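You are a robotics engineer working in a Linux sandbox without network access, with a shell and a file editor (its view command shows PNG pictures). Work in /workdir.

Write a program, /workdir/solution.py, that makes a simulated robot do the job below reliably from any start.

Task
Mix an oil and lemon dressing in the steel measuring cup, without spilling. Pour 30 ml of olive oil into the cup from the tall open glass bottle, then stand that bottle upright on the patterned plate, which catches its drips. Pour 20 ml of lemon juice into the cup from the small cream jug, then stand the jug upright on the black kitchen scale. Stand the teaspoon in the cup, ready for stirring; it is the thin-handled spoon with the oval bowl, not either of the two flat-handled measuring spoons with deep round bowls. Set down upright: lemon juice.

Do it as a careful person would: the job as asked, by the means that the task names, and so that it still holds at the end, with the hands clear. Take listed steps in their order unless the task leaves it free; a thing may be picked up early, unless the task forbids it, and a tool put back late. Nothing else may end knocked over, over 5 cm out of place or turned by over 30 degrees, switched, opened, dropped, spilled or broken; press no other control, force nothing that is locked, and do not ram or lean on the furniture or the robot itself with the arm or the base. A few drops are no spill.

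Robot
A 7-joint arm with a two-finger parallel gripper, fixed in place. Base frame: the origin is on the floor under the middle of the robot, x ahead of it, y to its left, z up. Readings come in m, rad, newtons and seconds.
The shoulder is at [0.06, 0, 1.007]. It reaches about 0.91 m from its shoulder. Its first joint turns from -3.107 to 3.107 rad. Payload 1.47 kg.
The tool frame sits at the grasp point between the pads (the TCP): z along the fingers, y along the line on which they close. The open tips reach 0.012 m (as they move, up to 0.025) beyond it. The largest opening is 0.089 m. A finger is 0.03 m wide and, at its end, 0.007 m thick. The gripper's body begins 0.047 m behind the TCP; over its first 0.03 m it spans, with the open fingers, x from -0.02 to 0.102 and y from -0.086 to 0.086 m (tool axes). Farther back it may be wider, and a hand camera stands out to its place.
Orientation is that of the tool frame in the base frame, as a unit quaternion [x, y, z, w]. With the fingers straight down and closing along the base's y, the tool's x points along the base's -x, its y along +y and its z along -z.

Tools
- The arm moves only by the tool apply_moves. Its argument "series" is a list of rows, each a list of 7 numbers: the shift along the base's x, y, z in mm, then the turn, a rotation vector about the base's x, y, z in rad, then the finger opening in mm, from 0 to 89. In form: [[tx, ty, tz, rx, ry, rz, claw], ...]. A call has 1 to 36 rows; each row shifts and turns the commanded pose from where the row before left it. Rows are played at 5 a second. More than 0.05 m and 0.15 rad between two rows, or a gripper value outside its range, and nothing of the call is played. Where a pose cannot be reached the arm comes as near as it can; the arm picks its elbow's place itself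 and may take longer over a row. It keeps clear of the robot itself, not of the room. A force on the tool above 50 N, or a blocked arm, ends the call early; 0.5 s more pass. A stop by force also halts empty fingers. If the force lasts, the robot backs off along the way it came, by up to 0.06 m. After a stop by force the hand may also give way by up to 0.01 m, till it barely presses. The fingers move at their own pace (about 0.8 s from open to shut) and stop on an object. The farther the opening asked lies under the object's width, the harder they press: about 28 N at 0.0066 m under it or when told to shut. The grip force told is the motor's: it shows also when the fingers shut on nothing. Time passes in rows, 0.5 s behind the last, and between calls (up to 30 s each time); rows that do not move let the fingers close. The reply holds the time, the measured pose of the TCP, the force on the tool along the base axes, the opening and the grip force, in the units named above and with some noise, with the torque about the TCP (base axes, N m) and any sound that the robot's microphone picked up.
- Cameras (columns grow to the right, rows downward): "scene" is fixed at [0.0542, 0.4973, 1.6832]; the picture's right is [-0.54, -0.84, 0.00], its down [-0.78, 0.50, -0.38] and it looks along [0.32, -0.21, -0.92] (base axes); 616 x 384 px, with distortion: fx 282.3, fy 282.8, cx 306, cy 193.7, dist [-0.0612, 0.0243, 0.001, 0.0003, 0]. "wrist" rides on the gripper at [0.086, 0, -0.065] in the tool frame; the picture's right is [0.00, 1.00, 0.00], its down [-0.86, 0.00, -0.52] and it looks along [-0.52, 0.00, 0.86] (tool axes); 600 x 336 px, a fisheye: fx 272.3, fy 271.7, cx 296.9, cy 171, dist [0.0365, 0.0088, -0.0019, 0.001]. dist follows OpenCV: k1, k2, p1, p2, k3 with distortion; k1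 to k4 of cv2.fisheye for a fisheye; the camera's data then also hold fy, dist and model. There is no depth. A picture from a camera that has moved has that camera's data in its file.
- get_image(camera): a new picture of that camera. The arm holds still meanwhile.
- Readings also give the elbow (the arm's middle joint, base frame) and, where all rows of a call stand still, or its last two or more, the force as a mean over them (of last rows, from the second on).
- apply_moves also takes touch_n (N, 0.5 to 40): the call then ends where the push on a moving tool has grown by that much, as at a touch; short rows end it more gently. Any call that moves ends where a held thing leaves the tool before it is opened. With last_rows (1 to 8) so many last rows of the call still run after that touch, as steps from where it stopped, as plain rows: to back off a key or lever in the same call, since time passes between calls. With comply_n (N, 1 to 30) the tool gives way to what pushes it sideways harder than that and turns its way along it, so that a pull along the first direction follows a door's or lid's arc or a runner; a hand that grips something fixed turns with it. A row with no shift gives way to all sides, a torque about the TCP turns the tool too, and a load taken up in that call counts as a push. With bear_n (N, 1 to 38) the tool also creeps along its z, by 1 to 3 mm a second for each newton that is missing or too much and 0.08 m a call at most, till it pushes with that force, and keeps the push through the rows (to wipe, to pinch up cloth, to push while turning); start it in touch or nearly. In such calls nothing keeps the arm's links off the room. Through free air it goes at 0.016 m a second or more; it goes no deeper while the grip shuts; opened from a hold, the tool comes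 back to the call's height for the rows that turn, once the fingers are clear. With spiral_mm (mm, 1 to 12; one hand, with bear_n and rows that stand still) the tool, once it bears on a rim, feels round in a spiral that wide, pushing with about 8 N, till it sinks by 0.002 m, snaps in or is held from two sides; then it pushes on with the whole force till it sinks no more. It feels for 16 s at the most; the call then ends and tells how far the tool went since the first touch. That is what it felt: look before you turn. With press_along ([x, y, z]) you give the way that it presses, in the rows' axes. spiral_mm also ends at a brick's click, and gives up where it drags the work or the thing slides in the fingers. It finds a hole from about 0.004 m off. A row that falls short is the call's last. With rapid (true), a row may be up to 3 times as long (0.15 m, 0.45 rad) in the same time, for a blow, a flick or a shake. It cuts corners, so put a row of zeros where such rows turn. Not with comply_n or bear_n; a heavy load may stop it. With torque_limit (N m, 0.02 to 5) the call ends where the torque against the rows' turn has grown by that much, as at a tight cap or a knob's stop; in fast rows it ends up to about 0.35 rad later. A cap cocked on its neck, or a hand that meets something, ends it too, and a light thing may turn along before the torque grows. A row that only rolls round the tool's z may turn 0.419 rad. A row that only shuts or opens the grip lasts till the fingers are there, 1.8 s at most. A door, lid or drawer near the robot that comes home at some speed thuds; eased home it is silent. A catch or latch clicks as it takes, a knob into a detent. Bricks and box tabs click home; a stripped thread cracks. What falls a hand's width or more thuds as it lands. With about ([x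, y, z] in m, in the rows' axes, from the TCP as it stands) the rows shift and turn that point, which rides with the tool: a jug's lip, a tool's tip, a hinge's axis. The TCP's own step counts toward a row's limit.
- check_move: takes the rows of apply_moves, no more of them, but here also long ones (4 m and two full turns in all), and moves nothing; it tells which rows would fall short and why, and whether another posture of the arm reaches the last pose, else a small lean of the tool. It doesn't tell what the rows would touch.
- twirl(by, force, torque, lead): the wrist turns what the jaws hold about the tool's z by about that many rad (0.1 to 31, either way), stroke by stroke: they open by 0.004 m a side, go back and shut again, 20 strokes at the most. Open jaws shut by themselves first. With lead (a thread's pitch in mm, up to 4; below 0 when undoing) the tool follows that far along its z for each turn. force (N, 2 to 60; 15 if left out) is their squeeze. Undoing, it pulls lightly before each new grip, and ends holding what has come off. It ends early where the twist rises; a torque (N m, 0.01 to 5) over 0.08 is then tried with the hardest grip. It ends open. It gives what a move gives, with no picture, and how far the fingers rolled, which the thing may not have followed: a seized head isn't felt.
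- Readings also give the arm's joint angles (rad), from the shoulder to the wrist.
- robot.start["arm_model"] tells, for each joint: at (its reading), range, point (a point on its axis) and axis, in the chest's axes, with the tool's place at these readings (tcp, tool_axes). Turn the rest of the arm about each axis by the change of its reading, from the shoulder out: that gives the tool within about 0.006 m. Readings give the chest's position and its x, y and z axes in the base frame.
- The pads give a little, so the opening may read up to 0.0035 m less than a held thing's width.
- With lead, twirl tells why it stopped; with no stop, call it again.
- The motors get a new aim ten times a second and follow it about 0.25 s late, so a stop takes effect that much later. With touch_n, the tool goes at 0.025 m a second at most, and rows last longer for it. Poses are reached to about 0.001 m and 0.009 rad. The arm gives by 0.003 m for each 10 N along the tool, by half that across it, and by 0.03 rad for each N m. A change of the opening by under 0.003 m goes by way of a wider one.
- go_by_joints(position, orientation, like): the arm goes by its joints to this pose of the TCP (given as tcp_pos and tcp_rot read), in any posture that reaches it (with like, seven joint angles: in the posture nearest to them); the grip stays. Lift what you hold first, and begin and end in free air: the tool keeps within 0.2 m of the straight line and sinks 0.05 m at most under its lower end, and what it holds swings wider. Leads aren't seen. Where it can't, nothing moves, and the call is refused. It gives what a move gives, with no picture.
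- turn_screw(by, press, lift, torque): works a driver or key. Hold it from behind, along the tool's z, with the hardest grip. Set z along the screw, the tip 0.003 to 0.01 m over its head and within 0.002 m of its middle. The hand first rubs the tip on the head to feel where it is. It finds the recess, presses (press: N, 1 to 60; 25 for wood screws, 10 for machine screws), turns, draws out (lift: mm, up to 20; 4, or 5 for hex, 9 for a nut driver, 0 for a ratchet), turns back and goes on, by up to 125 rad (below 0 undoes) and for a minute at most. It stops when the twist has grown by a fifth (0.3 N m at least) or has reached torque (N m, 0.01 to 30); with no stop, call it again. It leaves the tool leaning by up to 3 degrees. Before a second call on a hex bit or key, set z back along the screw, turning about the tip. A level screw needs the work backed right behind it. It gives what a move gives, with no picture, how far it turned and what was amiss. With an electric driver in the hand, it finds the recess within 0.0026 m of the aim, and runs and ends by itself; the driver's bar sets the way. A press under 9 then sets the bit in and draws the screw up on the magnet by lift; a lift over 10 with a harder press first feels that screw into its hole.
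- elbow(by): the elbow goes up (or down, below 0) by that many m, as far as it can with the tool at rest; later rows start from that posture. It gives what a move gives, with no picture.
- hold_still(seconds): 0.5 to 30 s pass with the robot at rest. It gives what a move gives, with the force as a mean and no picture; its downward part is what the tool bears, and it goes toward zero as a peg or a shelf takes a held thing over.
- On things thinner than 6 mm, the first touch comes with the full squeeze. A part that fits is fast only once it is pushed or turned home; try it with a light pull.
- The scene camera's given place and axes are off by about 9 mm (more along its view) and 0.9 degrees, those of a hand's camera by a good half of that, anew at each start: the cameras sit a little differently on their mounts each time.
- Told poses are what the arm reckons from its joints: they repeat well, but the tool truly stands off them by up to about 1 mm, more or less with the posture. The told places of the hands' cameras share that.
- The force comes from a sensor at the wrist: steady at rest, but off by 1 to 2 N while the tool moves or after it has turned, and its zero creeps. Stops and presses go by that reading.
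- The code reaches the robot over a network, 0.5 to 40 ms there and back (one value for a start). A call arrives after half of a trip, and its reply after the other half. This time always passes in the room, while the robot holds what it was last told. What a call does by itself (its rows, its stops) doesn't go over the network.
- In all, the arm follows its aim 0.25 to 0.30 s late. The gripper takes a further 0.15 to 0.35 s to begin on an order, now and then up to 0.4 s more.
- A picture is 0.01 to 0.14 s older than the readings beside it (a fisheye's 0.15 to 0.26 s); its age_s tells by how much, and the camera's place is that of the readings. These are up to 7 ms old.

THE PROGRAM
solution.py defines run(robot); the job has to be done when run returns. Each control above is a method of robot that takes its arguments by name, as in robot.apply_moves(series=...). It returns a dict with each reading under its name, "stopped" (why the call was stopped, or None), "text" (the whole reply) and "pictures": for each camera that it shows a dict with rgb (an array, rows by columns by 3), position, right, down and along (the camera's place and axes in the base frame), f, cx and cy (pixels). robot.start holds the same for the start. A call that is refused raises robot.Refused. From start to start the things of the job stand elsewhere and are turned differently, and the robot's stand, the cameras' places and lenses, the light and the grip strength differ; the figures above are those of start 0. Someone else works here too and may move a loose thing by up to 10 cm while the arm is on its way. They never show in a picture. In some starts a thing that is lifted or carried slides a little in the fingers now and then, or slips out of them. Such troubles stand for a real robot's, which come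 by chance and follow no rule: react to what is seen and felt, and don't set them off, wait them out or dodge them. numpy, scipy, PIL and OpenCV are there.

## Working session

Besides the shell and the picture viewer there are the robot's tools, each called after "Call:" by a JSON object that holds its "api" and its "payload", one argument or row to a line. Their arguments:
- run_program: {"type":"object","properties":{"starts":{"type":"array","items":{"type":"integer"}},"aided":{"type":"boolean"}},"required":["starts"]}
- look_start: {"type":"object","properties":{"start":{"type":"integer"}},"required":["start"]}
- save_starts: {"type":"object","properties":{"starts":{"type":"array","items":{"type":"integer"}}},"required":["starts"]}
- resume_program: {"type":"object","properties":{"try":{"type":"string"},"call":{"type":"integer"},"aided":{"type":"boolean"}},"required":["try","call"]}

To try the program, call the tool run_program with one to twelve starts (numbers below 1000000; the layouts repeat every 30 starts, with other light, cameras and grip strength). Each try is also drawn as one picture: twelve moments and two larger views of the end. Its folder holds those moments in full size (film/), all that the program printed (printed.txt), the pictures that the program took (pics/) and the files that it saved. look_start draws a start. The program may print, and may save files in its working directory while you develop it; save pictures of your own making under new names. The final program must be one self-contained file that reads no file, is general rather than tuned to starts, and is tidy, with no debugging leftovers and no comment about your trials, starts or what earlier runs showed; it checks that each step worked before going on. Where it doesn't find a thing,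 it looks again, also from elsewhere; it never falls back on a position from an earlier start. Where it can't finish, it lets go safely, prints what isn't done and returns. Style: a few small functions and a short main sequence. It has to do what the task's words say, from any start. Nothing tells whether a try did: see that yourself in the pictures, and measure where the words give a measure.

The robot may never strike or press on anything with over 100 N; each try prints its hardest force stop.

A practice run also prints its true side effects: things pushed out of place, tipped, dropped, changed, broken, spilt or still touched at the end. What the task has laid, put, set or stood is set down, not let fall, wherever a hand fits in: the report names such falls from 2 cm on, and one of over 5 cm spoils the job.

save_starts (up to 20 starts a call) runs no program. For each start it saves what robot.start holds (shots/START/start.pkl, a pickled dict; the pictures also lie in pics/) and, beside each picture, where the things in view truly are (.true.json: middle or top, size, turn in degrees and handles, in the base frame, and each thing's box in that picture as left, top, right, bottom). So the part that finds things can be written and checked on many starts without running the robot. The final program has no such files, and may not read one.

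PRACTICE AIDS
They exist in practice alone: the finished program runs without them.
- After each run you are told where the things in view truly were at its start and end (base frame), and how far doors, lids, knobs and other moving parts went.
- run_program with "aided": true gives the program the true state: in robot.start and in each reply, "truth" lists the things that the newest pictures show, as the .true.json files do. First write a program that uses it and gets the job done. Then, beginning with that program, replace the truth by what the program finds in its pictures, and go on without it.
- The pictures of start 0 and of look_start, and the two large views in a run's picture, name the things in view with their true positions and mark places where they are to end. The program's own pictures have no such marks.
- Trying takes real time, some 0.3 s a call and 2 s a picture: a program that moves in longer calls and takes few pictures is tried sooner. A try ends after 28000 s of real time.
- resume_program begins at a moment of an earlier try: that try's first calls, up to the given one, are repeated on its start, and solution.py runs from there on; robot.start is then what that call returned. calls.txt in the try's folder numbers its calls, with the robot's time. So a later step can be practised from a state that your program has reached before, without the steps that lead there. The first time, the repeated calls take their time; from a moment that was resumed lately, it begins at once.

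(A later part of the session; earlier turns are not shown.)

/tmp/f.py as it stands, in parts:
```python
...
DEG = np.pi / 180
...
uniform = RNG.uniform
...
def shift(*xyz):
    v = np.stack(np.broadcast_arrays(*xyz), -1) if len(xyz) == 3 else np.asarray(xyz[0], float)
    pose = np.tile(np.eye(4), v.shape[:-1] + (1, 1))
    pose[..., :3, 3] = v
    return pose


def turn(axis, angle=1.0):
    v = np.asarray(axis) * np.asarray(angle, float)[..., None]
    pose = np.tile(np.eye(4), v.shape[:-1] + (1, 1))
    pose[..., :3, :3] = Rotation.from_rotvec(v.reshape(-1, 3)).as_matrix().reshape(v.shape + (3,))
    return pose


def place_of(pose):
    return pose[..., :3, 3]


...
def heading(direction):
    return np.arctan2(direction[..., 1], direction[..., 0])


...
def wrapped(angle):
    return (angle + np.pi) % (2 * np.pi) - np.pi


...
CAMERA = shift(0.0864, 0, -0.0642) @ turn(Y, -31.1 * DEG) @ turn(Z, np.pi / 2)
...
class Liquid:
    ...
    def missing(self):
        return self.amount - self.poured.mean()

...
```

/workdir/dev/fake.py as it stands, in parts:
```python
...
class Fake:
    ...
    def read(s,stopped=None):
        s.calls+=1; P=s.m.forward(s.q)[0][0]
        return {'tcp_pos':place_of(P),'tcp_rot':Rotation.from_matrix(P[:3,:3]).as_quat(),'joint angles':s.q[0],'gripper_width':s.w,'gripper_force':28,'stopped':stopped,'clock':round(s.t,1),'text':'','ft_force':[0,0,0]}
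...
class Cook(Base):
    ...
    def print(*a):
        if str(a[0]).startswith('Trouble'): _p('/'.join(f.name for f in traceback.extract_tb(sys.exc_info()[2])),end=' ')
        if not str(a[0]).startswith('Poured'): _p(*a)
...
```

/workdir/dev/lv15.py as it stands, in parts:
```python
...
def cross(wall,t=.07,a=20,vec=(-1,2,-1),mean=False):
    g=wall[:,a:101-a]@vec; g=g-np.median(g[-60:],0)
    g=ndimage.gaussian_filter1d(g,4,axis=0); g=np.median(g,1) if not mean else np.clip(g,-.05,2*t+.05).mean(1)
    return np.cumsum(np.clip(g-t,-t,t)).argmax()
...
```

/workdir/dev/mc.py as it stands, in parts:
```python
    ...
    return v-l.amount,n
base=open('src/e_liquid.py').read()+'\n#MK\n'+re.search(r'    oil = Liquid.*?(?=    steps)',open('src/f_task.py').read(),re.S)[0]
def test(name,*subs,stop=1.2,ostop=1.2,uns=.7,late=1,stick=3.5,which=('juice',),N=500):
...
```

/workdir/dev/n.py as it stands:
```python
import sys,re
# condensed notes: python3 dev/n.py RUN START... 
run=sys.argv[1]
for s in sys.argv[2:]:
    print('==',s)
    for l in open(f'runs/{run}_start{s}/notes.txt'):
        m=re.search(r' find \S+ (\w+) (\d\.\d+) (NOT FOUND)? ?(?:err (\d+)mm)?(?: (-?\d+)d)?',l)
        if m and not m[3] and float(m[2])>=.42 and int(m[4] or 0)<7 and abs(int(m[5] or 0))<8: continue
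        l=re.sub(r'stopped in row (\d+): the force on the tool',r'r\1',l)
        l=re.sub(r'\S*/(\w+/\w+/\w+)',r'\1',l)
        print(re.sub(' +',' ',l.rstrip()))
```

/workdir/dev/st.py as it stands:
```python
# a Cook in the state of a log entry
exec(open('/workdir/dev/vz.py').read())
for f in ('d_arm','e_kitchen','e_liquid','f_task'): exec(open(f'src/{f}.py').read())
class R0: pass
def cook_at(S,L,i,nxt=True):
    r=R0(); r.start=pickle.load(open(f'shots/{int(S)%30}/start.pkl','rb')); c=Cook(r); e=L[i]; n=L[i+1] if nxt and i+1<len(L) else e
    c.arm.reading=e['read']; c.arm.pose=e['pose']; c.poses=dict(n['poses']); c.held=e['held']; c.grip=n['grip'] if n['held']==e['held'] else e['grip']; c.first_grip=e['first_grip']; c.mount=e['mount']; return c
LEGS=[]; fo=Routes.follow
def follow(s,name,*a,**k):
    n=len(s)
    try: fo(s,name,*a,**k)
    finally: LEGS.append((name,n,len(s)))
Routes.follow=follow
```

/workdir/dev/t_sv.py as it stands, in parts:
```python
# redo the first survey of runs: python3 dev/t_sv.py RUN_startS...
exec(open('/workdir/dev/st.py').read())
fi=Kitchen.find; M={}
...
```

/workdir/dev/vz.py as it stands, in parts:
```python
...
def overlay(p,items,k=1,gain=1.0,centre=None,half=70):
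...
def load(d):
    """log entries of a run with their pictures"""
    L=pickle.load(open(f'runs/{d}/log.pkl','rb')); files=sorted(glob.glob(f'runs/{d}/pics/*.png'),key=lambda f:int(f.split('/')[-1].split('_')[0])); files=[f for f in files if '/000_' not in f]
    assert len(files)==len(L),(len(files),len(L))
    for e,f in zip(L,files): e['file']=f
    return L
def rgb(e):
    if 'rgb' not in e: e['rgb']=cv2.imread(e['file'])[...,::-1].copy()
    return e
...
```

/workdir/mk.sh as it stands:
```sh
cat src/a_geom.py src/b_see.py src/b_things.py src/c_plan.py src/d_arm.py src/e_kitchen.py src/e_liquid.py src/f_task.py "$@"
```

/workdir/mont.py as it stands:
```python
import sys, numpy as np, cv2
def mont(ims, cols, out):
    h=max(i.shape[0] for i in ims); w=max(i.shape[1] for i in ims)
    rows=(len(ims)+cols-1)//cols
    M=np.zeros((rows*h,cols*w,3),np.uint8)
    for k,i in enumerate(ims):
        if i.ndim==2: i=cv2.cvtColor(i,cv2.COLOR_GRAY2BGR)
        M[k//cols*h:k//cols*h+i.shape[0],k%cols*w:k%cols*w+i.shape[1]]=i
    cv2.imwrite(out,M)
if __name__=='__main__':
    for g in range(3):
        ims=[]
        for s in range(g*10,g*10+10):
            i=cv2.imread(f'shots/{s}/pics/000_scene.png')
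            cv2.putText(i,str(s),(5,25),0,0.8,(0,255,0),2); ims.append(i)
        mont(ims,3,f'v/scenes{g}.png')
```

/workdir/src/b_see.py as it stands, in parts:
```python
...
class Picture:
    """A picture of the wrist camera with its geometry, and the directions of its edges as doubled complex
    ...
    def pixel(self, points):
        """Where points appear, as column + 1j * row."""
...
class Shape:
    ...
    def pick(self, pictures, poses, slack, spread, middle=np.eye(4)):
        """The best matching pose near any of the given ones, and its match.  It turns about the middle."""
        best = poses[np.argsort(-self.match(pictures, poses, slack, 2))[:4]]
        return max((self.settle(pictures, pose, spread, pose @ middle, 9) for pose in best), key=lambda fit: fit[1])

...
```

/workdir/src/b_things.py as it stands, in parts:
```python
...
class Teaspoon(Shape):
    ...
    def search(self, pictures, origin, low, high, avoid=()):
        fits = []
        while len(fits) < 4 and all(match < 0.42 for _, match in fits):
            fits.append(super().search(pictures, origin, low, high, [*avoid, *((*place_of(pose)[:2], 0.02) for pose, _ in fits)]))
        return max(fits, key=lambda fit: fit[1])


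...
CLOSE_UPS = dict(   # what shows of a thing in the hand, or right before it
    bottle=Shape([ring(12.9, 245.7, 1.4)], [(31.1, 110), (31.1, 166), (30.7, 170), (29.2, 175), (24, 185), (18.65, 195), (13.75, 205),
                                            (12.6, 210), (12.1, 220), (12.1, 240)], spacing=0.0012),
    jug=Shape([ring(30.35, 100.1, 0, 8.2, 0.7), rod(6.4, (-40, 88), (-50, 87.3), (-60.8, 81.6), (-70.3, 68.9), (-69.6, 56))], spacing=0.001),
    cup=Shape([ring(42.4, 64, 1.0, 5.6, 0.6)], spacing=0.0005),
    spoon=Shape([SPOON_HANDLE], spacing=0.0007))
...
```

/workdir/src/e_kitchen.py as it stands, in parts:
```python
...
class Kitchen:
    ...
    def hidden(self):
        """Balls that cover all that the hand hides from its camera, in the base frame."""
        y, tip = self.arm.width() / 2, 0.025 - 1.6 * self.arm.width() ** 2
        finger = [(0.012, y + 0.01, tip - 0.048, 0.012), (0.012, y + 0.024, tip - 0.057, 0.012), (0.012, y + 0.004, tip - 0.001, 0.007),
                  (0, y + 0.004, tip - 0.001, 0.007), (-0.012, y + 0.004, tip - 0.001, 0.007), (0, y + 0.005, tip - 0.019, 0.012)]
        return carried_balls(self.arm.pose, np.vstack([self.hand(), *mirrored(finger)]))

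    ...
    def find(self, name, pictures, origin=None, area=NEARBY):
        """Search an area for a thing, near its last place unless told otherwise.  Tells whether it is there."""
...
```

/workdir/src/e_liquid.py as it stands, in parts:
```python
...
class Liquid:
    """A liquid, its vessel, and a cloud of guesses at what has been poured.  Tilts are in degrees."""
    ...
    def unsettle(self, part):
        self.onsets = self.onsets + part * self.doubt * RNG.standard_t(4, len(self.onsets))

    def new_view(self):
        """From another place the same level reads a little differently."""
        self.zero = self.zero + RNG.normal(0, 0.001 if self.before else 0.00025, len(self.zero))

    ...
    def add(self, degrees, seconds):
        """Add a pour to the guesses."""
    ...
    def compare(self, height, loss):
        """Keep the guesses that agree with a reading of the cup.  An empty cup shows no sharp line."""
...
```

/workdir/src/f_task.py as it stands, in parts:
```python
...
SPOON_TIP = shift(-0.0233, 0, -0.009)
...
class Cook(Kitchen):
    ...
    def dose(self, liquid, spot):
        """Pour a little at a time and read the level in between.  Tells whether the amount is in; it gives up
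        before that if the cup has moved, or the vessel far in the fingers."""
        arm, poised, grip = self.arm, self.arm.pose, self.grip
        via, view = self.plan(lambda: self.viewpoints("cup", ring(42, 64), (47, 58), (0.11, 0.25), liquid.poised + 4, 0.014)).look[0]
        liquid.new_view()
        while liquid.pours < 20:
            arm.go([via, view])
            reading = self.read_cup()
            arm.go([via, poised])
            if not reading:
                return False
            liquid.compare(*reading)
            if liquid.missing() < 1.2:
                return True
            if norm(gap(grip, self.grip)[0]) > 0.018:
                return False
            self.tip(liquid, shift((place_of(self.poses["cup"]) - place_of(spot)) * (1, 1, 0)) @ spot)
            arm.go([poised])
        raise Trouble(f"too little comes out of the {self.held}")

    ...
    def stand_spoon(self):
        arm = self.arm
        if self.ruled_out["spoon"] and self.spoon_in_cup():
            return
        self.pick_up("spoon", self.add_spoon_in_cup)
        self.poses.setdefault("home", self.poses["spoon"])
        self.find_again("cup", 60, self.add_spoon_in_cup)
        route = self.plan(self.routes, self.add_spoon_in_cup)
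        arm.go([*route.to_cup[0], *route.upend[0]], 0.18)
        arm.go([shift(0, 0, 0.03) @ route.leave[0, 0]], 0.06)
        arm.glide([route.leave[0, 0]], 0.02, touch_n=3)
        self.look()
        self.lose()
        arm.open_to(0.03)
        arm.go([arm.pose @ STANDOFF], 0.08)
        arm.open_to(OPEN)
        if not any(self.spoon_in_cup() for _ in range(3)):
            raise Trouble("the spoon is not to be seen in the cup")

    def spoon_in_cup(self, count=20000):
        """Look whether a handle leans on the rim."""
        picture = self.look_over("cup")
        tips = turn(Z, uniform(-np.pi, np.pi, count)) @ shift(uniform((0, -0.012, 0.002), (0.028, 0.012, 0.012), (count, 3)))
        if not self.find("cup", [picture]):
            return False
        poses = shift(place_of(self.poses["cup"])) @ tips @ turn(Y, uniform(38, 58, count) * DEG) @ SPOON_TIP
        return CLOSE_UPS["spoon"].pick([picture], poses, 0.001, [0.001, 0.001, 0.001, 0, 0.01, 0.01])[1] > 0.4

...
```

```bash
cd /workdir && sed -n 40,60p dev/vz.py; cat > dev/t_in.py <<'EOF'
exec(open('/workdir/dev/st.py').read())
cases=[('021_42',103,0),('021_43',76,0),('019_26',96,0),('019_26',106,0),('019_26',116,0)]+[(d,i,1) for d,i in [('021_40',74),('021_45',51),('021_47',61),('021_52',63),('021_57',74),('021_59',65),('021_61',58),('021_62',72),('021_64',62),('021_65',73),('019_18',63),('019_24',54),('019_25',66)]]
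ims=[]
for d,i,t in cases:
    S=d.split('_')[1]; L=load(d.replace('_','_start')); c=cook_at(S,L,i,False); e=L[i]; rgb(e)
    p=Picture(e,c.mount,c.hidden())
    ok=c.find('cup',[p]); count=20000
    tips = turn(Z, uniform(-np.pi, np.pi, count)) @ shift(uniform((0, -0.012, 0.002), (0.028, 0.012, 0.012), (count, 3)))
    poses = shift(place_of(c.poses["cup"])) @ tips @ turn(Y, uniform(38, 58, count) * DEG) @ SPOON_TIP
    pose,m=CLOSE_UPS["spoon"].pick([p], poses, 0.001, [0.001, 0.001, 0.001, 0, 0.01, 0.01])
    az=wrapped(heading(-pose[:3,0])-heading(c.poses['cup'][:3,0]))/DEG
    print(d,i,t,ok,'%.2f az %.0f'%(m,az),flush=True)
    im=overlay(p,[(CLOSE_UPS['spoon'],pose,(0,255,0))],2,1.0,place_of(c.poses['cup'])+.06*Z,65); cv2.putText(im,'%s %d %.2f'%(d,t,m),(3,14),0,.5,(0,255,255),1); ims.append(im)
cv2.imwrite('v/s.png',np.vstack([np.hstack(ims[k:k+6]) for k in range(0,18,6)]))
EOF
python3 dev/t_in.py
```

```text
    return e
def pic(e,mount=None,balls=True):
    rgb(e)
    return Picture(e,mount if mount is not None else e['mount'] if e['mount'] is not None else np.eye(4),hid(e) if balls else ())
def hid(e):
    w=e['read']['gripper_width']; y,tip=w/2,.025-1.6*w*w
    return carried_balls(e['pose'],np.vstack([e['hand'],*mirrored([(0.012, y + 0.01, tip - 0.048, 0.012), (0.012, y + 0.024, tip - 0.057, 0.012), (0.012, y + 0.004, tip - 0.001, 0.007),
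                  (0, y + 0.004, tip - 0.001, 0.007), (-0.012, y + 0.004, tip - 0.001, 0.007), (0, y + 0.005, tip - 0.019, 0.012)])]))

CAMERA = shift(0.0864, 0, -0.0642) @ turn(Y, -31.1 * DEG) @ turn(Z, np.pi / 2)
def remount(L):
    """redo the finger calibration of a log"""
    V=[rgb(e) for e in L[:9] if e['tag']=='survey' and e['cam']=='wrist']
    return mounting([Picture(e) for e in V])
def vec(P): return np.r_[place_of(P)*1000,Rotation.from_matrix(P[:3,:3]).as_rotvec()/DEG]
021_42 103 0 True 0.59 az -172
021_43 76 0 True 0.15 az 173
019_26 96 0 True 0.50 az 95
019_26 106 0 True 0.18 az 103
019_26 116 0 True 0.72 az 100
021_40 74 1 True 0.78 az 18
021_45 51 1 True 0.64 az -15
021_47 61 1 True 0.71 az -159
021_52 63 1 True 0.75 az -80
021_57 74 1 True 0.67 az 83
021_59 65 1 True 0.84 az -97
021_61 58 1 True 0.75 az -127
021_62 72 1 True 0.56 az 56
021_64 62 1 True 0.72 az 146
021_65 73 1 True 0.79 az 110
019_18 63 1 True 0.78 az 28
019_24 54 1 True 0.61 az -171
019_25 66 1 True 0.59 az -116
```

View /workdir/v/s.png

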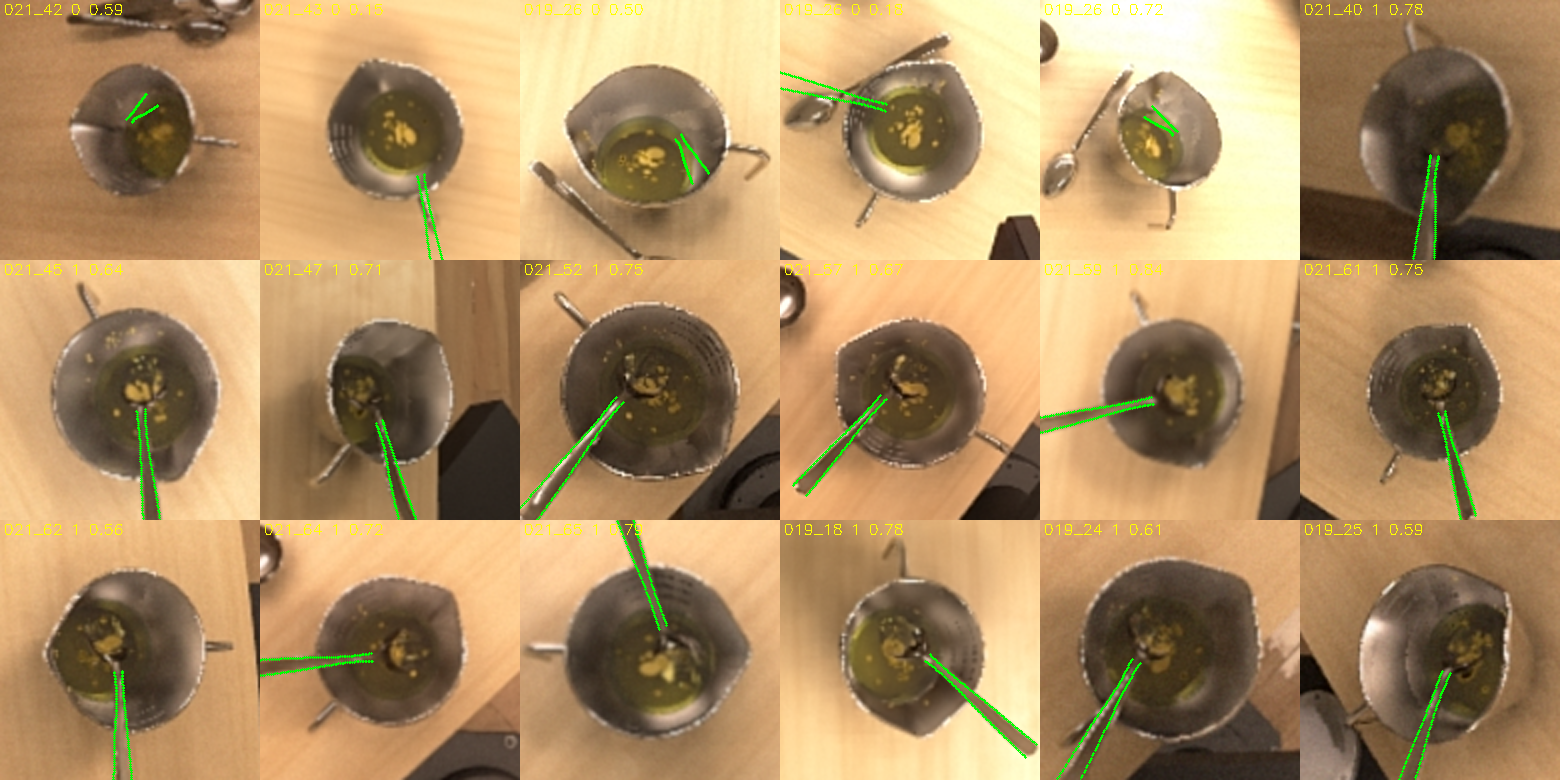

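```bash
cd /workdir && cat > /tmp/ed.py <<'EOF'
def sub(f,a,b,n=1):
    s=open(f).read(); assert s.count(a)==n,(f,a,s.count(a)); open(f,'w').write(s.replace(a,b))
sub('src/f_task.py','''        return CLOSE_UPS["spoon"].pick([picture], poses, 0.001''','''        rays = place_of(poses) - picture.position
        poses = poses[norm(np.cross(poses[:, :3, 0], rays), axis=1) > 0.45 * norm(rays, axis=1)]       # end on, it is like any speck
        return CLOSE_UPS["spoon"].pick([picture], poses, 0.001''')
sub('dev/t_in.py','''    pose,m=CLOSE''','''    rays = place_of(poses) - p.position
    poses = poses[norm(np.cross(poses[:, :3, 0], rays), axis=1) > 0.45 * norm(rays, axis=1)]
    pose,m=CLOSE''')
EOF
python3 /tmp/ed.py; python3 dev/t_in.py
cat > /tmp/b.py <<'EOF'
exec(open('/workdir/dev/st.py').read())
# negatives: any empty-hand overhead picture with the cup in view before the spoon went in
for d in ['021_42','021_43','019_26','021_57','021_62','021_40','021_47','021_64']:
    S=d.split('_')[1]; L=load(d.replace('_','_start')); out=[]
    for i,e in enumerate(L[:-1]):
        if 'cup' not in e['poses'] or e['held'] or not ('look_over' in e['tag']) or i<20: continue
        c=cook_at(S,L,i,False); rgb(e); p=Picture(e,c.mount,c.hidden()); px=p.pixel(place_of(c.poses['cup']))
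        if not (100<px.real<500 and 50<px.imag<290): continue
        count=20000
        tips = turn(Z, uniform(-np.pi, np.pi, count)) @ shift(uniform((0, -0.012, 0.002), (0.028, 0.012, 0.012), (count, 3)))
        poses = shift(place_of(c.poses["cup"])) @ tips @ turn(Y, uniform(38, 58, count) * DEG) @ SPOON_TIP
        rays = place_of(poses) - p.position
        poses = poses[norm(np.cross(poses[:, :3, 0], rays), axis=1) > 0.45 * norm(rays, axis=1)]
        pose,m=CLOSE_UPS["spoon"].pick([p], poses, 0.001, [0.001, 0.001, 0.001, 0, 0.01, 0.01]); out.append('%d:%.2f'%(i,m))
    print(d,*out,flush=True)
EOF
python3 /tmp/b.py
```

```text
021_42 103 0 True 0.19 az 11
021_43 76 0 True 0.15 az 173
019_26 96 0 True 0.21 az 36
019_26 106 0 True 0.18 az 103
019_26 116 0 True 0.29 az 167
021_40 74 1 True 0.78 az 15
021_45 51 1 True 0.64 az -15
021_47 61 1 True 0.71 az -159
021_52 63 1 True 0.75 az -80
021_57 74 1 True 0.67 az 83
021_59 65 1 True 0.84 az -97
021_61 58 1 True 0.75 az -127
021_62 72 1 True 0.56 az 56
021_64 62 1 True 0.72 az 146
021_65 73 1 True 0.79 az 110
019_18 63 1 True 0.78 az 28
019_24 54 1 True 0.61 az -171
019_25 66 1 True 0.59 az -116
021_42 79:0.13 80:0.20 92:0.17 93:0.13
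021_43 76:0.15 77:0.31
019_26 60:0.26 96:0.21 106:0.17
021_57 26:0.59
021_62
021_40
021_47
021_64 53:0.38
```

```bash
cd /workdir && cat > /tmp/ed.py <<'EOF'
def sub(f,a,b,n=1):
    s=open(f).read(); assert s.count(a)==n,(f,a,s.count(a)); open(f,'w').write(s.replace(a,b))
sub('src/f_task.py','''self.ruled_out["spoon"] and self.spoon_in_cup():''','''self.ruled_out["spoon"] and all(self.spoon_in_cup() for _ in range(2)):''')
EOF
python3 /tmp/ed.py
for s in 61:17.5 62:18.4 64:17.5 65:17.5 40:19.4 43:20.4 45:21.4 47:15.5 52:18.4 57:19.4 59:17.5 42:18.4; do echo "== $s"; sed -n '/level jug/,$p' runs/021_start${s%:*}/notes.txt | grep -E "level|pour [0-9]" | cut -c10-; done; cat dev/mc.py
```

```text
== 61:17.5
 level jug h 14.95 tint 0.06 -> 0.0+-0.0 onset 66.80+-1.20 tau 0.9
 pour 70.47 0.25s h 15.40 tint 0.22 -> 4.9+-1.3 onset 67.38+-0.85 tau 1.0
 pour 73.85 0.22s h 20.00 tint 0.17 -> 16.4+-1.9 onset 66.71+-0.81 tau 0.9
 pour 73.34 0.07s h 20.40 tint 0.20 -> 18.9+-1.8 onset 66.70+-0.77 tau 0.9
== 62:18.4
 level jug h 15.20 tint 0.08 -> 0.0+-0.0 onset 66.78+-1.29 tau 0.9
 pour 70.33 0.24s h 16.15 tint 0.18 -> 5.5+-1.2 onset 66.97+-0.78 tau 1.0
 pour 73.55 0.25s h 19.70 tint 0.21 -> 15.1+-1.4 onset 66.73+-0.74 tau 0.9
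 pour 73.86 0.13s h 20.00 tint 0.19 -> 18.5+-1.8 onset 66.94+-0.79 tau 0.9
 pour 73.16 0.02s h 20.20 tint 0.16 -> 18.9+-2.1 onset 67.10+-0.82 tau 0.9
== 64:17.5
 level jug h 14.45 tint 0.04 -> 0.0+-0.0 onset 66.81+-1.29 tau 0.9
 pour 70.19 0.27s h 15.50 tint 0.16 -> 5.6+-1.2 onset 66.93+-0.76 tau 0.9
 pour 73.32 0.28s h 19.50 tint 0.13 -> 16.3+-1.5 onset 66.45+-0.73 tau 0.9
 pour 73.12 0.11s h 20.00 tint 0.13 -> 18.8+-1.5 onset 66.47+-0.68 tau 0.9
 pour 72.80 0.00s h 20.35 tint 0.12 -> 19.7+-1.4 onset 66.41+-0.66 tau 0.9
== 65:17.5
 level jug h 14.55 tint 0.04 -> 0.0+-0.0 onset 66.77+-1.25 tau 0.9
 pour 69.64 0.21s h 15.00 tint 0.13 -> 4.0+-1.3 onset 67.10+-0.92 tau 0.9
 pour 73.31 0.20s h 19.40 tint 0.14 -> 15.4+-1.9 onset 66.38+-0.92 tau 0.9
 pour 72.49 0.11s h 19.30 tint 0.16 -> 17.1+-2.1 onset 66.73+-1.16 tau 0.8
 pour 72.97 0.10s h 19.90 tint 0.13 -> 18.4+-2.2 onset 66.87+-0.97 tau 0.8
 pour 72.79 0.06s h 20.55 tint 0.11 -> 19.3+-1.9 onset 66.67+-0.76 tau 0.8
== 40:19.4
 level jug h 15.85 tint 0.05 -> 0.0+-0.0 onset 66.82+-1.29 tau 0.9
 pour 70.23 0.22s h 14.80 tint 0.15 -> 4.1+-2.2 onset 67.64+-1.28 tau 0.9
 pour 73.57 0.23s h 18.80 tint 0.13 -> 11.2+-1.2 onset 67.88+-0.75 tau 1.0
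 pour 74.82 0.19s h 21.30 tint 0.14 -> 18.2+-1.3 onset 67.19+-0.92 tau 1.0
 pour 73.17 0.00s h 21.30 tint 0.12 -> 18.9+-1.3 onset 67.36+-1.14 tau 0.9
== 43:20.4
 level jug h 15.10 tint 0.08 -> 0.0+-0.0 onset 66.77+-1.22 tau 0.9
 pour 70.34 0.26s h 15.10 tint 0.19 -> 4.3+-1.6 onset 67.63+-0.97 tau 1.0
 pour 73.67 0.27s h 18.50 tint 0.21 -> 12.6+-1.6 onset 67.62+-0.79 tau 1.0
 pour 75.74 0.14s h 20.60 tint 0.18 -> 18.8+-1.7 onset 67.61+-0.79 tau 1.0
== 45:21.4
 level jug h 15.45 tint 0.07 -> 0.0+-0.0 onset 66.78+-1.31 tau 0.9
 pour 69.89 0.26s h 14.85 tint 0.19 -> 3.7+-2.0 onset 67.63+-1.15 tau 1.0
 pour 73.52 0.24s h 18.05 tint 0.19 -> 10.1+-1.5 onset 68.18+-0.79 tau 1.0
 pour 76.53 0.21s h 22.25 tint 0.17 -> 21.3+-1.7 onset 67.74+-0.80 tau 0.9
== 47:15.5
 level jug h 14.05 tint 0.08 -> 0.0+-0.0 onset 66.78+-1.21 tau 0.9
 pour 70.20 0.28s h 14.80 tint 0.21 -> 5.0+-1.2 onset 67.19+-0.79 tau 1.0
 pour 73.59 0.26s h 18.65 tint 0.19 -> 15.1+-1.6 onset 66.84+-0.76 tau 0.9
 pour 73.40 0.07s h 18.70 tint 0.21 -> 17.4+-2.0 onset 67.21+-1.15 tau 0.9
 pour 73.53 0.05s h 18.60 tint 0.21 -> 18.3+-2.4 onset 67.50+-1.20 tau 0.9
 pour 73.80 0.00s h 19.15 tint 0.21 -> 18.8+-2.6 onset 67.68+-1.16 tau 0.9
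== 52:18.4
 level jug h 15.15 tint 0.06 -> 0.0+-0.0 onset 66.84+-1.27 tau 0.9
 pour 69.50 0.27s h 15.40 tint 0.16 -> 3.8+-1.4 onset 67.25+-0.89 tau 0.9
 pour 73.00 0.28s h 19.30 tint 0.14 -> 13.9+-1.7 onset 66.85+-0.85 tau 0.9
 pour 74.19 0.15s h 20.60 tint 0.16 -> 18.2+-1.8 onset 67.02+-0.93 tau 0.9
 pour 72.61 0.07s h 20.10 tint 0.15 -> 17.9+-1.8 onset 67.53+-1.17 tau 0.9
 pour 73.58 0.01s h 21.25 tint 0.15 -> 19.7+-1.9 onset 67.05+-0.98 tau 0.9
== 57:19.4
 level jug h 14.85 tint 0.05 -> 0.0+-0.0 onset 66.81+-1.35 tau 0.9
 pour 70.53 0.22s h 16.40 tint 0.14 -> 6.6+-1.3 onset 66.64+-0.76 tau 0.9
 pour 72.75 0.25s h 18.15 tint 0.15 -> 12.0+-1.5 onset 67.23+-0.82 tau 1.0
 pour 75.15 0.18s h 19.80 tint 0.16 -> 17.0+-1.5 onset 67.70+-0.75 tau 1.0
 pour 73.77 0.06s h 21.30 tint 0.14 -> 20.0+-1.6 onset 66.64+-0.98 tau 1.0
== 59:17.5
 level jug h 13.90 tint 0.06 -> 0.0+-0.0 onset 66.80+-1.27 tau 0.9
 pour 70.18 0.26s h 14.85 tint 0.14 -> 5.2+-1.2 onset 67.06+-0.77 tau 0.9
 pour 73.57 0.25s h 18.50 tint 0.17 -> 15.0+-1.5 onset 66.77+-0.75 tau 0.9
 pour 73.99 0.11s h 19.20 tint 0.15 -> 18.2+-1.6 onset 67.02+-0.72 tau 0.9
 pour 72.71 0.07s h 19.20 tint 0.17 -> 18.3+-1.7 onset 67.29+-1.06 tau 0.9
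 pour 73.02 0.06s h 19.20 tint 0.16 -> 18.5+-1.8 onset 67.48+-1.03 tau 0.9
 pour 73.45 0.06s h 19.30 tint 0.15 -> 18.9+-2.0 onset 67.63+-1.02 tau 0.9
== 42:18.4
 level jug h 14.60 tint 0.05 -> 0.0+-0.0 onset 66.81+-1.22 tau 0.9
 pour 70.51 0.24s h 16.00 tint 0.17 -> 6.3+-1.3 onset 66.78+-0.79 tau 0.9
 pour 73.50 0.25s h 19.15 tint 0.18 -> 15.1+-1.5 onset 66.67+-0.76 tau 0.9
 pour 73.75 0.14s h 19.35 tint 0.17 -> 18.5+-1.9 onset 66.88+-0.83 tau 0.9
 pour 73.01 0.04s h 19.70 tint 0.16 -> 18.9+-2.1 onset 67.01+-0.87 tau 0.9
import sys,re,numpy as np
exec(open('src/a_geom.py').read())
def trial(G,mk,seed,which):
    r=np.random.default_rng(seed); exec('if 1:\n'+mk,G)
    l=G[which]; oil=which=='oil'; l.__post_init__(1500); l.unsettle(1); l.new_view(); slid=r.random()<.6
    tau=(3.5 if oil else r.choice([.5,.9]))*r.lognormal(0,.12); dr=(25 if oil else 3.25)*r.lognormal(0,.04); on=r.normal(83.85,.13) if oil else r.normal(67.1 if tau>.68 else 68,.7)+slid*r.normal(0.2,.8)
    off=r.normal(0,.0003 if oil else .0004); b=0 if oil else r.normal(30,1.3); jump=0 if oil else r.normal(-.0009,.00028); v=sh=0; n=0; ns=0; e=r.normal(0,.00017)
    while n<20:
        h=.0027+off+G['depth'](b+sh)+jump*(v>.7)+e+r.normal(0,.00012) if v>2 or not oil else r.normal(.002,.002)
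        l.compare(h,np.full(3,.1*(v>(2 if oil else .7))-.03))
        if l.missing()<STOP[oil]: break
        if slid and r.random()<.3: on+=r.normal(0,.15) if oil else r.normal(.15,.6); l.unsettle(UNS); ns+=1
        deg=l.next_tilt()+r.normal(0,.22); sec=l.next_stay(deg); o=on+r.normal(0,.07 if oil else .5); late=slid and r.random()<(1.9+sec)/40
        if late: o-=r.normal(0,.2) if oil else r.uniform(1,4)*.6**ns*r.uniform(.3,1)**.5; ns+=1
        g=max(0,(deg-o)*dr-v)*(1-np.exp(-(sec+r.normal(.45,.06))/tau))*r.lognormal(0,.06); v+=g; l.unsettle(late*LATE); l.add(deg,sec); n+=1
        if oil or g>r.exponential(STICK) or v-sh>9: sh=v-(0 if oil else min(g,r.exponential(.7))); e=r.normal(0,.00015 if oil else .00025)
    return v-l.amount,n
base=open('src/e_liquid.py').read()+'\n#MK\n'+re.search(r'    oil = Liquid.*?(?=    steps)',open('src/f_task.py').read(),re.S)[0]
def test(name,*subs,stop=1.2,ostop=1.2,uns=.7,late=1,stick=3.5,which=('juice',),N=500):
    global STOP,UNS,LATE,STICK; STOP,UNS,LATE,STICK=(stop,ostop),uns,late,stick; code=base
    for a,b in zip(subs[::2],subs[1::2]): assert a in code,a; code=code.replace(a,b)
    out=name.ljust(22); code,mk=code.split('#MK\n'); G=dict(globals()); exec(code,G)
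    for w in which:
        e,n=np.array([trial(G,mk,s,w) for s in range(N)]).T
        out+=' | %s %+.2f+-%.2f >2:%2.0f%% >3:%.1f%% >4:%.1f%% >5:%.1f%% n %.1f'%(w,e.mean(),e.std(),*(100*np.mean(abs(e)>t) for t in (2,3,4,5)),n.mean())
    print(out,flush=True)
exec(sys.argv[1])
```

```bash
cd /workdir && cat > dev/refilt.py <<'EOF'
import re,sys
exec(open('src/a_geom.py').read()); exec(open('src/e_liquid.py').read())
T={'021':{61:17.5,62:18.4,64:17.5,65:17.5,40:19.4,43:20.4,45:21.4,47:15.5,52:18.4,57:19.4,59:17.5,42:18.4}}
def data(run,s):
    t=open(f'runs/{run}_start{s}/notes.txt').read(); t=t[t.index('level jug'):]; out=[]
    for l in t.split('\n'):
        m=re.search(r'(?:pour (\S+) (\S+)s|level jug) h (\S+) tint (\S+)',l)
        if m: out.append([x and float(x) for x in m.groups()])
        elif ' hold jug' in l: out.append(None)
    return out
def test(**k):
    e=[]
    for run in T:
        for s,v in T[run].items():
            l=Liquid("jug",**dict(dict(amount=20, before=30, lip=(0.033, 0, 0.1), tall=0.085, poised=45, onset=66.8, doubt=0.9, steepest=82,drain=3.25, slowness=0.9, most=10, absorbs=2, faint=0.7, jump=-0.0009, sticks=3.5),**k)); l.unsettle(1); l.new_view()
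            for r in data(run,s):
                if r is None: l.unsettle(.7); continue
                if r[0]: l.add(r[0],r[1])
                l.compare(r[2]/1000,np.full(3,r[3]))
            e.append(l.poured.mean()-v)
    print(k,'est-true %+.2f+-%.2f'%(np.mean(e),np.std(e)),np.round(e,1))
test()
for k in [dict(onset=67.3),dict(jump=-.0007),dict(jump=-.0006),dict(sticks=2),dict(onset=67.2,jump=-.0007),dict(onset=67.2,jump=-.0007,sticks=2.5),dict(drain=3.0),dict(drain=3.1,jump=-.0007,onset=67),dict(doubt=.6,onset=67.3,jump=-.0007)]: test(**k)
EOF
python3 dev/refilt.py
```

```text
{} est-true +0.99+-1.37 [ 1.2  0.4  2.   1.9 -0.5 -1.5  0.2  4.2  1.5  0.6  1.5  0.5]
{'onset': 67.3} est-true +0.68+-1.33 [ 0.7  0.   1.7  1.7 -0.6 -1.8 -0.2  3.8  1.2  0.5  1.1  0.1]
{'jump': -0.0007} est-true +0.44+-1.42 [ 0.4  0.   1.6  1.4 -0.8 -2.4 -0.6  3.7  0.8  0.2  1.   0.1]
{'jump': -0.0006} est-true +0.11+-1.36 [ 0.1 -0.3  1.2  1.  -0.9 -2.8 -0.7  3.2  0.3 -0.2  0.6 -0.2]
{'sticks': 2} est-true +0.71+-1.25 [ 1.2 -0.3  2.1  1.8 -0.6 -1.6  0.3  3.   1.4  0.6  1.  -0.4]
{'onset': 67.2, 'jump': -0.0007} est-true +0.19+-1.41 [ 0.1 -0.4  1.3  1.2 -0.8 -2.6 -0.6  3.5  0.5  0.   0.5 -0.5]
{'onset': 67.2, 'jump': -0.0007, 'sticks': 2.5} est-true +0.05+-1.27 [ 0.2 -0.8  1.3  1.2 -1.  -2.4 -0.5  2.6  0.5 -0.1  0.5 -0.9]
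{'drain': 3.0} est-true +0.64+-1.39 [ 0.4 -0.1  1.9  1.9 -0.6 -1.9 -0.5  3.6  1.3  0.5  1.3 -0.1]
{'drain': 3.1, 'jump': -0.0007, 'onset': 67} est-true +0.09+-1.37 [-0.1 -0.6  1.3  1.1 -0.8 -2.7 -0.8  3.2  0.4 -0.   0.7 -0.5]
{'doubt': 0.6, 'onset': 67.3, 'jump': -0.0007} est-true +0.12+-1.37 [-0.1 -0.5  1.1  1.  -1.  -2.4 -0.6  3.5  0.5 -0.3  0.7 -0.4]
```

```bash
cd /workdir && cat > /tmp/ed.py <<'EOF'
def sub(f,a,b,n=1):
    s=open(f).read(); assert s.count(a)==n,(f,a,s.count(a)); open(f,'w').write(s.replace(a,b))
sub('src/f_task.py','onset=66.8,','onset=67.1,')
sub('src/f_task.py','jump=-0.0009, sticks=3.5','jump=-0.0007, sticks=2.5')
sub('src/f_task.py','liquid.missing() < 1.2:','liquid.missing() < 0.04 * liquid.amount:')
EOF
python3 /tmp/ed.py
cat dev/t_find.py
(OMP_NUM_THREADS=1 python3 dev/mc.py 'test("new",stop=.8,N=300)') &
sh mk.sh dev/fake.py > /tmp/f.py; time SLIDE=.15 MOVE=1 OMP_NUM_THREADS=1 python3 /tmp/f.py 3 4 2>&1 | tail -20; wait
```

```text
# redo the single-picture finds of a run: python3 dev/t_find.py 'code' RUN names S...
exec(open('/workdir/dev/st.py').read()); import re
exec(sys.argv[1]); R={}
se=Shape.search; M=[0]
def search(s,*a): r=se(s,*a); M[0]=r[1]; return r
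Shape.search=search
for S in sys.argv[4:]:
    L=load(f'{sys.argv[2]}_start{S}'); bad=False
    for l in open(f'runs/{sys.argv[2]}_start{S}/notes.txt'):
        if 'TRUTH moved jug' in l or 'did not stay' in l or 'jug is not to be' in l: bad=True
        m=re.match(r' *(\d+) +\d+ find (\S+) (\w+) (\d\.\d+)',l)
        if not m or 'identify' in m[2] or m[3] not in sys.argv[3] or bad and m[3]=='jug': continue
        i,n=int(m[1]),m[3]; e=L[i]; T=e['true'].get(n)
        if T is None: continue
        c=cook_at(S,L,i,False); ok=c.find(n,[pic(e)],*([c.poses[n]] if 'confirm' in m[2] else []))
        st,rv=gap(T,c.poses[n]); ray=(place_of(T)-pic(e).position)*(1,1,0); far=norm(ray); err=norm(st[:2])*1000; ang=abs(rv[2])/DEG*(n in('jug','cup','spoon'))
        kind=n+' '+('/'.join(m[2].split('/')[-2:]) if 'locate' in m[2] else m[2].split('/')[-1])+(' near' if far<.14 and 'line_up' in m[2] else '')
        R.setdefault(kind,[]).append((M[0],float(m[4]),err,ang,st@ray/far*1000))
        if not ok or err>6 or ang>6: print('  ',S,i,kind,'%.2f (was %s)'%(M[0],m[4]),'' if ok else 'NOT FOUND','err %.0f along %.0f ang %.0f'%(err,st@ray/far*1000,ang))
        e.pop('rgb')
for k,r in sorted(R.items()):
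    r=np.array(r); print('%-28s n %2d match %.2f..%.2f (was %.2f..%.2f) err med %.1f max %.1f ang %.1f along %.1f+-%.1f'%(k,len(r),r[:,0].min(),r[:,0].max(),r[:,1].min(),r[:,1].max(),np.median(r[:,2]),r[:,2].max(),r[:,3].max(),r[:,4].mean(),r[:,4].std()))
new                    | juice +0.82+-2.00 >2:29% >3:14.0% >4:7.3% >5:3.3% n 4.6
                                                               ~~~^^^
  File "/tmp/f.py", line 1386, in run
    while steps and cook.attempt(*steps[0][1:]):
                    ~~~~~~~~~~~~^^^^^^^^^^^^^^^
  File "/tmp/f.py", line 1353, in attempt
    step(*arguments)
    ~~~~^^^^^^^^^^^^
  File "/tmp/f.py", line 1446, in stand_spoon
    super().stand_spoon()
    ~~~~~~~~~~~~~~~~~~~^^
  File "/tmp/f.py", line 1320, in stand_spoon
    if not any(self.spoon_in_cup() for _ in range(3)):
           ~~~^^^^^^^^^^^^^^^^^^^^^^^^^^^^^^^^^^^^^^^
  File "/tmp/f.py", line 1320, in <genexpr>
    if not any(self.spoon_in_cup() for _ in range(3)):
               ~~~~~~~~~~~~~~~~~^^
  File "/tmp/f.py", line 1330, in spoon_in_cup
    rays = place_of(poses) - picture.position
                             ^^^^^^^^^^^^^^^^
AttributeError: 'NoneType' object has no attribute 'position'
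real	0m48.930s
user	1m4.086s
sys	0m5.292s
```

```bash
cd /workdir && cat dev/fake.py | sed -n 25,90p
```

```text
    def sleep(s,t):
        s.t+=t; c=s.cook; n=c.held
        if traceback.extract_stack()[-2].name!='tip': return
        tilt=np.arccos((s.pose@inv(c.grip))[2,2])/DEG; on,tau,dr=s.flow[n]
        s.V[n]+=max(0,(tilt-on-RNG.normal(0,2.5/dr if n=='bottle' else .5))*dr-s.V[n])*(1-np.exp(-(t+.45)/tau)); s.N[n]+=1
    def get_image(s,camera): s.pics+=1; return {'pictures':{camera:None}}
Base=Cook; import os; SLIDE=float(os.environ.get('SLIDE',0))
class Cook(Base):
    def __init__(s,r): super().__init__(r); r.cook=s; s.r=r; s.mount=np.eye(4); global R; R=r
    def look(s):
        s.arm.shoot()
        if s.from_the_side() and uniform()<SLIDE:
            jug=s.held=='jug'; m=shift(0,0,s.grip[2,3]); g=s.grip
            if not jug or g[2,3]<.067: g=shift(0,0,.004)@turn(Y,-.03*jug)@g
            g=m@turn(X,uniform(-.02,.07)*(1+jug)*np.sign(g[1,2]))@inv(m)@g
            if abs(gap(s.entry,g)[1][0])<(.4 if jug else .22): s.grip=g; s.slides+=1
            s.firm=s.grip[2,3]-s.entry[2,3]<.035
    def release(s,rest):
        P=s.held_pose(); piv=(s.grip-s.entry)[2,2]/DEG
        if piv>3: print('    release',s.held,'pivot %.0f lean %.0f'%(piv,norm(P[:2,2])/DEG))
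        super().release(rest)
    def note_hold(s,name): s.held,s.firm,s.slides,s.span=name,True,0,s.arm.width()
    def identify(s,v,f):
        if not s.poses: s.poses=dict(s.r.true)
        else: print('   RESURVEY')
    def find(s,name,pictures,o=None): s.poses[name]=shift(*RNG.normal(0,.0015,2),0)@s.poses[name]; return True
    def let_down(s,level): s.r.restz=level; return super().let_down(level)
    def stand_spoon(s):
        if os.environ.get('MOVE') and 'home' not in s.poses:
            s.poses['home']=s.poses['spoon']; s.poses['spoon']=s.poses['cup']@turn(Z,uniform(-3,3))@shift(uniform(.045,.07),uniform(0,.1),0)@turn(Z,np.pi/2)
        super().stand_spoon()
    def move_spoon(s): print('   MOVE'); super().move_spoon()
    def turn_jug(s,*a): print('   TURN'); super().turn_jug(*a)
def read_level(p,c):
    o,j=R.V['bottle'],R.V['jug']; return depth(o+j)+.0027-.0009*(j>.3)+RNG.normal(0,.0002),(.1*(o>2),0,.15*(j>.3))
CLOSE_UPS['cup'].settle=lambda p,c,*a,**k:(c,.7); CLOSE_UPS['spoon'].pick=lambda *a:(None,.7)
if __name__=='__main__':
    pl=Base.plan; LEGS=[]; fo=Routes.follow
    def follow(s,name,*a,**k): LEGS.append((name,len(s))); fo(s,name,*a,**k)
    Routes.follow=follow
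    def plan(*a,**k):
        t=time.time(); who='/'.join(f.name for f in traceback.extract_stack()[-3:-1])
        try: r=pl(*a,**k)
        except Trouble: print('   PLAN FAIL',who,LEGS[-4:]); raise
        finally: T[who]=T.get(who,0)+time.time()-t
        if hasattr(r,'entry') and r.score()[0]<-1.5: print('   ',who,'free %.2f cost %.2f'%(r.freedom[0],r.cost[0]))
        if 'dose' in who: ray=place_of(R.cook.poses['cup'])+.01*Z-place_of(r.goal[0]@CAMERA); VW.append('%.0f/%.0f'%(norm(ray)*1000,np.arcsin(-ray[2]/norm(ray))/DEG))
        return r
    Cook.plan=staticmethod(plan); _p=print
    def print(*a):
        if str(a[0]).startswith('Trouble'): _p('/'.join(f.name for f in traceback.extract_tb(sys.exc_info()[2])),end=' ')
        if not str(a[0]).startswith('Poured'): _p(*a)
    for S in sys.argv[1:]:
        f=Fake(S); time.sleep=f.sleep; t=time.time(); T={}; VW=[]; run(f); print('END',S,'robot %.0f s, %d calls, %d pics, cpu %.0f'%(f.t,f.calls,f.pics,time.time()-t),'%.1f %.1f'%tuple(f.V.values()),*f.N.values(),*VW); sys.stdout.flush()
    print({k:round(v,1) for k,v in T.items()})
```

```bash
cd /workdir && python3 - <<'EOF'
s=open('dev/fake.py').read()
s=s.replace("            s.firm=s.grip[2,3]-s.entry[2,3]<.035\n","            s.firm=s.grip[2,3]-s.entry[2,3]<.035\n        return type('P',(),dict(position=place_of(s.arm.pose@CAMERA)))\n")
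open('dev/fake.py','w').write(s)
EOF
sh mk.sh dev/fake.py > /tmp/f.py; (SLIDE=.15 MOVE=1 OMP_NUM_THREADS=1 python3 /tmp/f.py 3 4 2>&1 | tail -20 | cut -c1-200) & 
time OMP_NUM_THREADS=1 python3 dev/t_find.py '' 019 spoon,cup,jug,bottle,plate,scale 3 7 8 9 24 25; wait
```

```text
    pick_up/take free 0.41 cost 2.68
    release jug pivot 16 lean 8
END 3 robot 277 s, 144 calls, 54 pics, cpu 47 29.5 19.3 3 5 261/50 214/56
   PLAN FAIL pick_up/take [('leave', 347), ('before', 775), ('before', 803), ('before', 782)]
   TURN
END 4 robot 276 s, 143 calls, 58 pics, cpu 58 28.7 19.3 3 4 228/61 221/59
{'pick_up/take': 12.5, 'take/line_up': 9.7, 'pour/find_again': 7.3, 'attempt/pour': 6.5, 'pour/dose': 0.4, 'set_down/find_again': 4.2, 'set_down/put': 3.1, 'turn_jug/turn_jug': 4.5, 'turn_jug/take': 1
   7 44 scale find_again 0.68 (was 0.68)  err 6 along -4 ang 0
   25 42 cup find_again 0.29 (was 0.29) NOT FOUND err 3 along -2 ang 0
bottle confirm               n  6 match 0.43..0.59 (was 0.43..0.59) err med 2.7 max 3.5 ang 0.0 along 1.7+-1.3
bottle line_up/locate        n  6 match 0.37..0.68 (was 0.37..0.68) err med 1.7 max 3.1 ang 0.0 along -0.5+-1.5
bottle line_up/locate near   n  6 match 0.31..0.67 (was 0.30..0.67) err med 1.8 max 3.2 ang 0.0 along -2.0+-0.5
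bottle release/locate        n  6 match 0.34..0.63 (was 0.35..0.63) err med 2.6 max 4.8 ang 0.0 along -2.4+-1.4
cup find_again               n 18 match 0.29..0.68 (was 0.29..0.68) err med 1.8 max 4.3 ang 4.8 along -1.1+-1.0
cup spoon_in_cup             n  6 match 0.47..0.73 (was 0.47..0.74) err med 2.1 max 3.7 ang 5.0 along 0.0+-1.9
jug confirm                  n  6 match 0.39..0.63 (was 0.39..0.63) err med 1.3 max 2.0 ang 2.2 along 0.7+-0.9
jug line_up/locate near      n 16 match 0.39..0.73 (was 0.39..0.73) err med 1.3 max 3.0 ang 1.4 along 0.2+-1.1
jug release/locate           n  8 match 0.49..0.75 (was 0.49..0.75) err med 1.6 max 2.6 ang 1.2 along 0.0+-1.0
plate confirm                n  6 match 0.33..0.50 (was 0.33..0.51) err med 1.3 max 3.8 ang 0.0 along -0.8+-1.1
plate find_again             n  6 match 0.43..0.67 (was 0.43..0.67) err med 2.6 max 5.1 ang 0.0 along -1.0+-1.8
scale confirm                n  6 match 0.63..0.73 (was 0.64..0.73) err med 1.7 max 4.3 ang 0.0 along -0.9+-1.3
scale find_again             n  6 match 0.68..0.84 (was 0.67..0.83) err med 2.4 max 6.0 ang 0.0 along -2.3+-1.4
spoon confirm                n  6 match 0.62..0.71 (was 0.61..0.71) err med 1.7 max 3.9 ang 0.9 along -1.1+-0.9
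spoon line_up/locate near    n 18 match 0.48..0.79 (was 0.48..0.79) err med 2.4 max 4.6 ang 4.2 along 0.8+-2.0
real	3m17.707s
user	4m54.903s
sys	0m5.880s
```

```bash
cd /workdir; ls runs/021_start57; cat runs/021_start57/printed.txt; python3 dev/n.py 021 57 42 | grep -v "pour [0-9]" | cut -c1-150 | tail -60
```

```text
calls.txt
film
film.png
log.pkl
notes.txt
pics
printed.txt
solution.py
Trouble: the arm stopped: stopped in row 8: the held thing left the tool; the commanded pose is now the measured one.
Poured about 29 ml of oil and 20 ml of lemon juice.
== 57
 13 85 hold bottle 0.64 firm dz 1 [-0.2 -0. -0. ] w 62.0
 15 109 level bottle h 2.50 tint -0.06 -> 0.0+-0.0 onset 83.85+-0.36 tau 3.6
 22 170 hold bottle 0.72 firm dz 5 [ 1.9 0. -0. ] w 61.2
 23 184 stop put/let_down/glide r21 [-0.1 0. -4.7]
 24 184 release bottle lean 0.2 height 1.4
 26 195 find set_down/confirm plate 0.39
 27 198 TROUBLE pick_up/take/plan
 31 246 stop turn_jug/let_down/glide r9 [-0.4 -0.2 -2.9]
 32 246 release jug lean 0.0 height 0.0
 39 305 level jug h 14.85 tint 0.05 -> 0.0+-0.0 onset 66.81+-1.35 tau 0.9
 41 317 hold jug 0.79 firm dz 4 [-0.3 -2.7 -0.5] w 71.2
 45 346 hold jug 0.74 firm dz 8 [ 4.3 -4.6 -2.9] w 70.0
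 47 360 hold jug 0.75 firm dz 7 [ 6.2 -5.3 -3.5] w 69.5
 49 386 stop put/let_down/glide r23 [-0.5 -0.4 0.5]
 50 386 release jug lean 0.2 height 0.9
 58 441 stop pick_up/take/glide r11 [-0.4 -0.2 0.7]
 58 445 stop take/go/glide stopped in row 8: the held thing left th [-0.2 0.1 0.2]
 58 445 TROUBLE pick_up/take/go the arm stopped: stopped in row 8: the held thing left the tool; the commanded pose is now the measured one
 70 522 stop pick_up/take/glide r11 [-0.2 0.5 0.6]
 74 554 spoon in cup 0.67
== 42
 14 96 find pour/find_again cup 0.40
 15 112 level bottle h -2.35 tint -0.04 -> 0.0+-0.0 onset 83.84+-0.36 tau 3.6
 28 208 hold bottle 0.54 firm dz 2 [-0.2 0. 0. ] w 62.8
 29 217 hold bottle 0.63 firm dz 4 [-0. 0. -0.] w 62.4
 29 223 stop put/let_down/glide r21 [ 0. -0.3 -4.5]
 30 223 release bottle lean 0.3 height 0.2
 31 230 find release/release/locate bottle 0.38
 32 234 find set_down/confirm plate 0.39
 39 291 level jug h 14.60 tint 0.05 -> 0.0+-0.0 onset 66.81+-1.22 tau 0.9
 49 367 stop put/let_down/glide r23 [-0.1 0.2 -0.4]
 50 367 release jug lean 0.1 height -0.3
 55 402 stop pick_up/take/glide r11 [-0.2 0.3 1. ]
 55 406 stop take/go/glide stopped in row 10: the held thing left t [-0.2 0.3 1.1]
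 55 406 TROUBLE pick_up/take/go the arm stopped: stopped in row 10: the held thing left the tool; the commanded pose is now the measured one
 67 484 stop pick_up/take/glide r11 [-0.2 0.1 0.8]
 69 502 stop stand_spoon/go/glide stopped in row 1: the held thing left th [0.1 0.3 0. ]
 69 502 TROUBLE stand_spoon/stand_spoon/go the arm stopped: stopped in row 1: the held thing left the tool; the commanded pose is now the measured one
 79 557 find tand_spoon/pick_up/confirm spoon 0.26 NOT FOUND
 80 560 find tand_spoon/pick_up/confirm spoon 0.40
 82 574 find take/line_up/locate spoon 0.37 NOT FOUND
 82 574 TROUBLE take/line_up/locate the spoon is not to be seen where it was
 92 629 find tand_spoon/pick_up/confirm spoon 0.39 NOT FOUND
 93 633 find tand_spoon/pick_up/confirm spoon 0.39 NOT FOUND
 93 633 TROUBLE stand_spoon/pick_up/confirm the spoon is not where it seemed to be
102 654 find survey/identify spoon 0.40
103 688 spoon in cup 0.60
```

```bash
cd /workdir && sh mk.sh dev/log.py > solution.py && python3 -c "import ast;ast.parse(open('solution.py').read())" && rm -rf src_old7 && cp -r src src_old7
```

```text
(no output)
```

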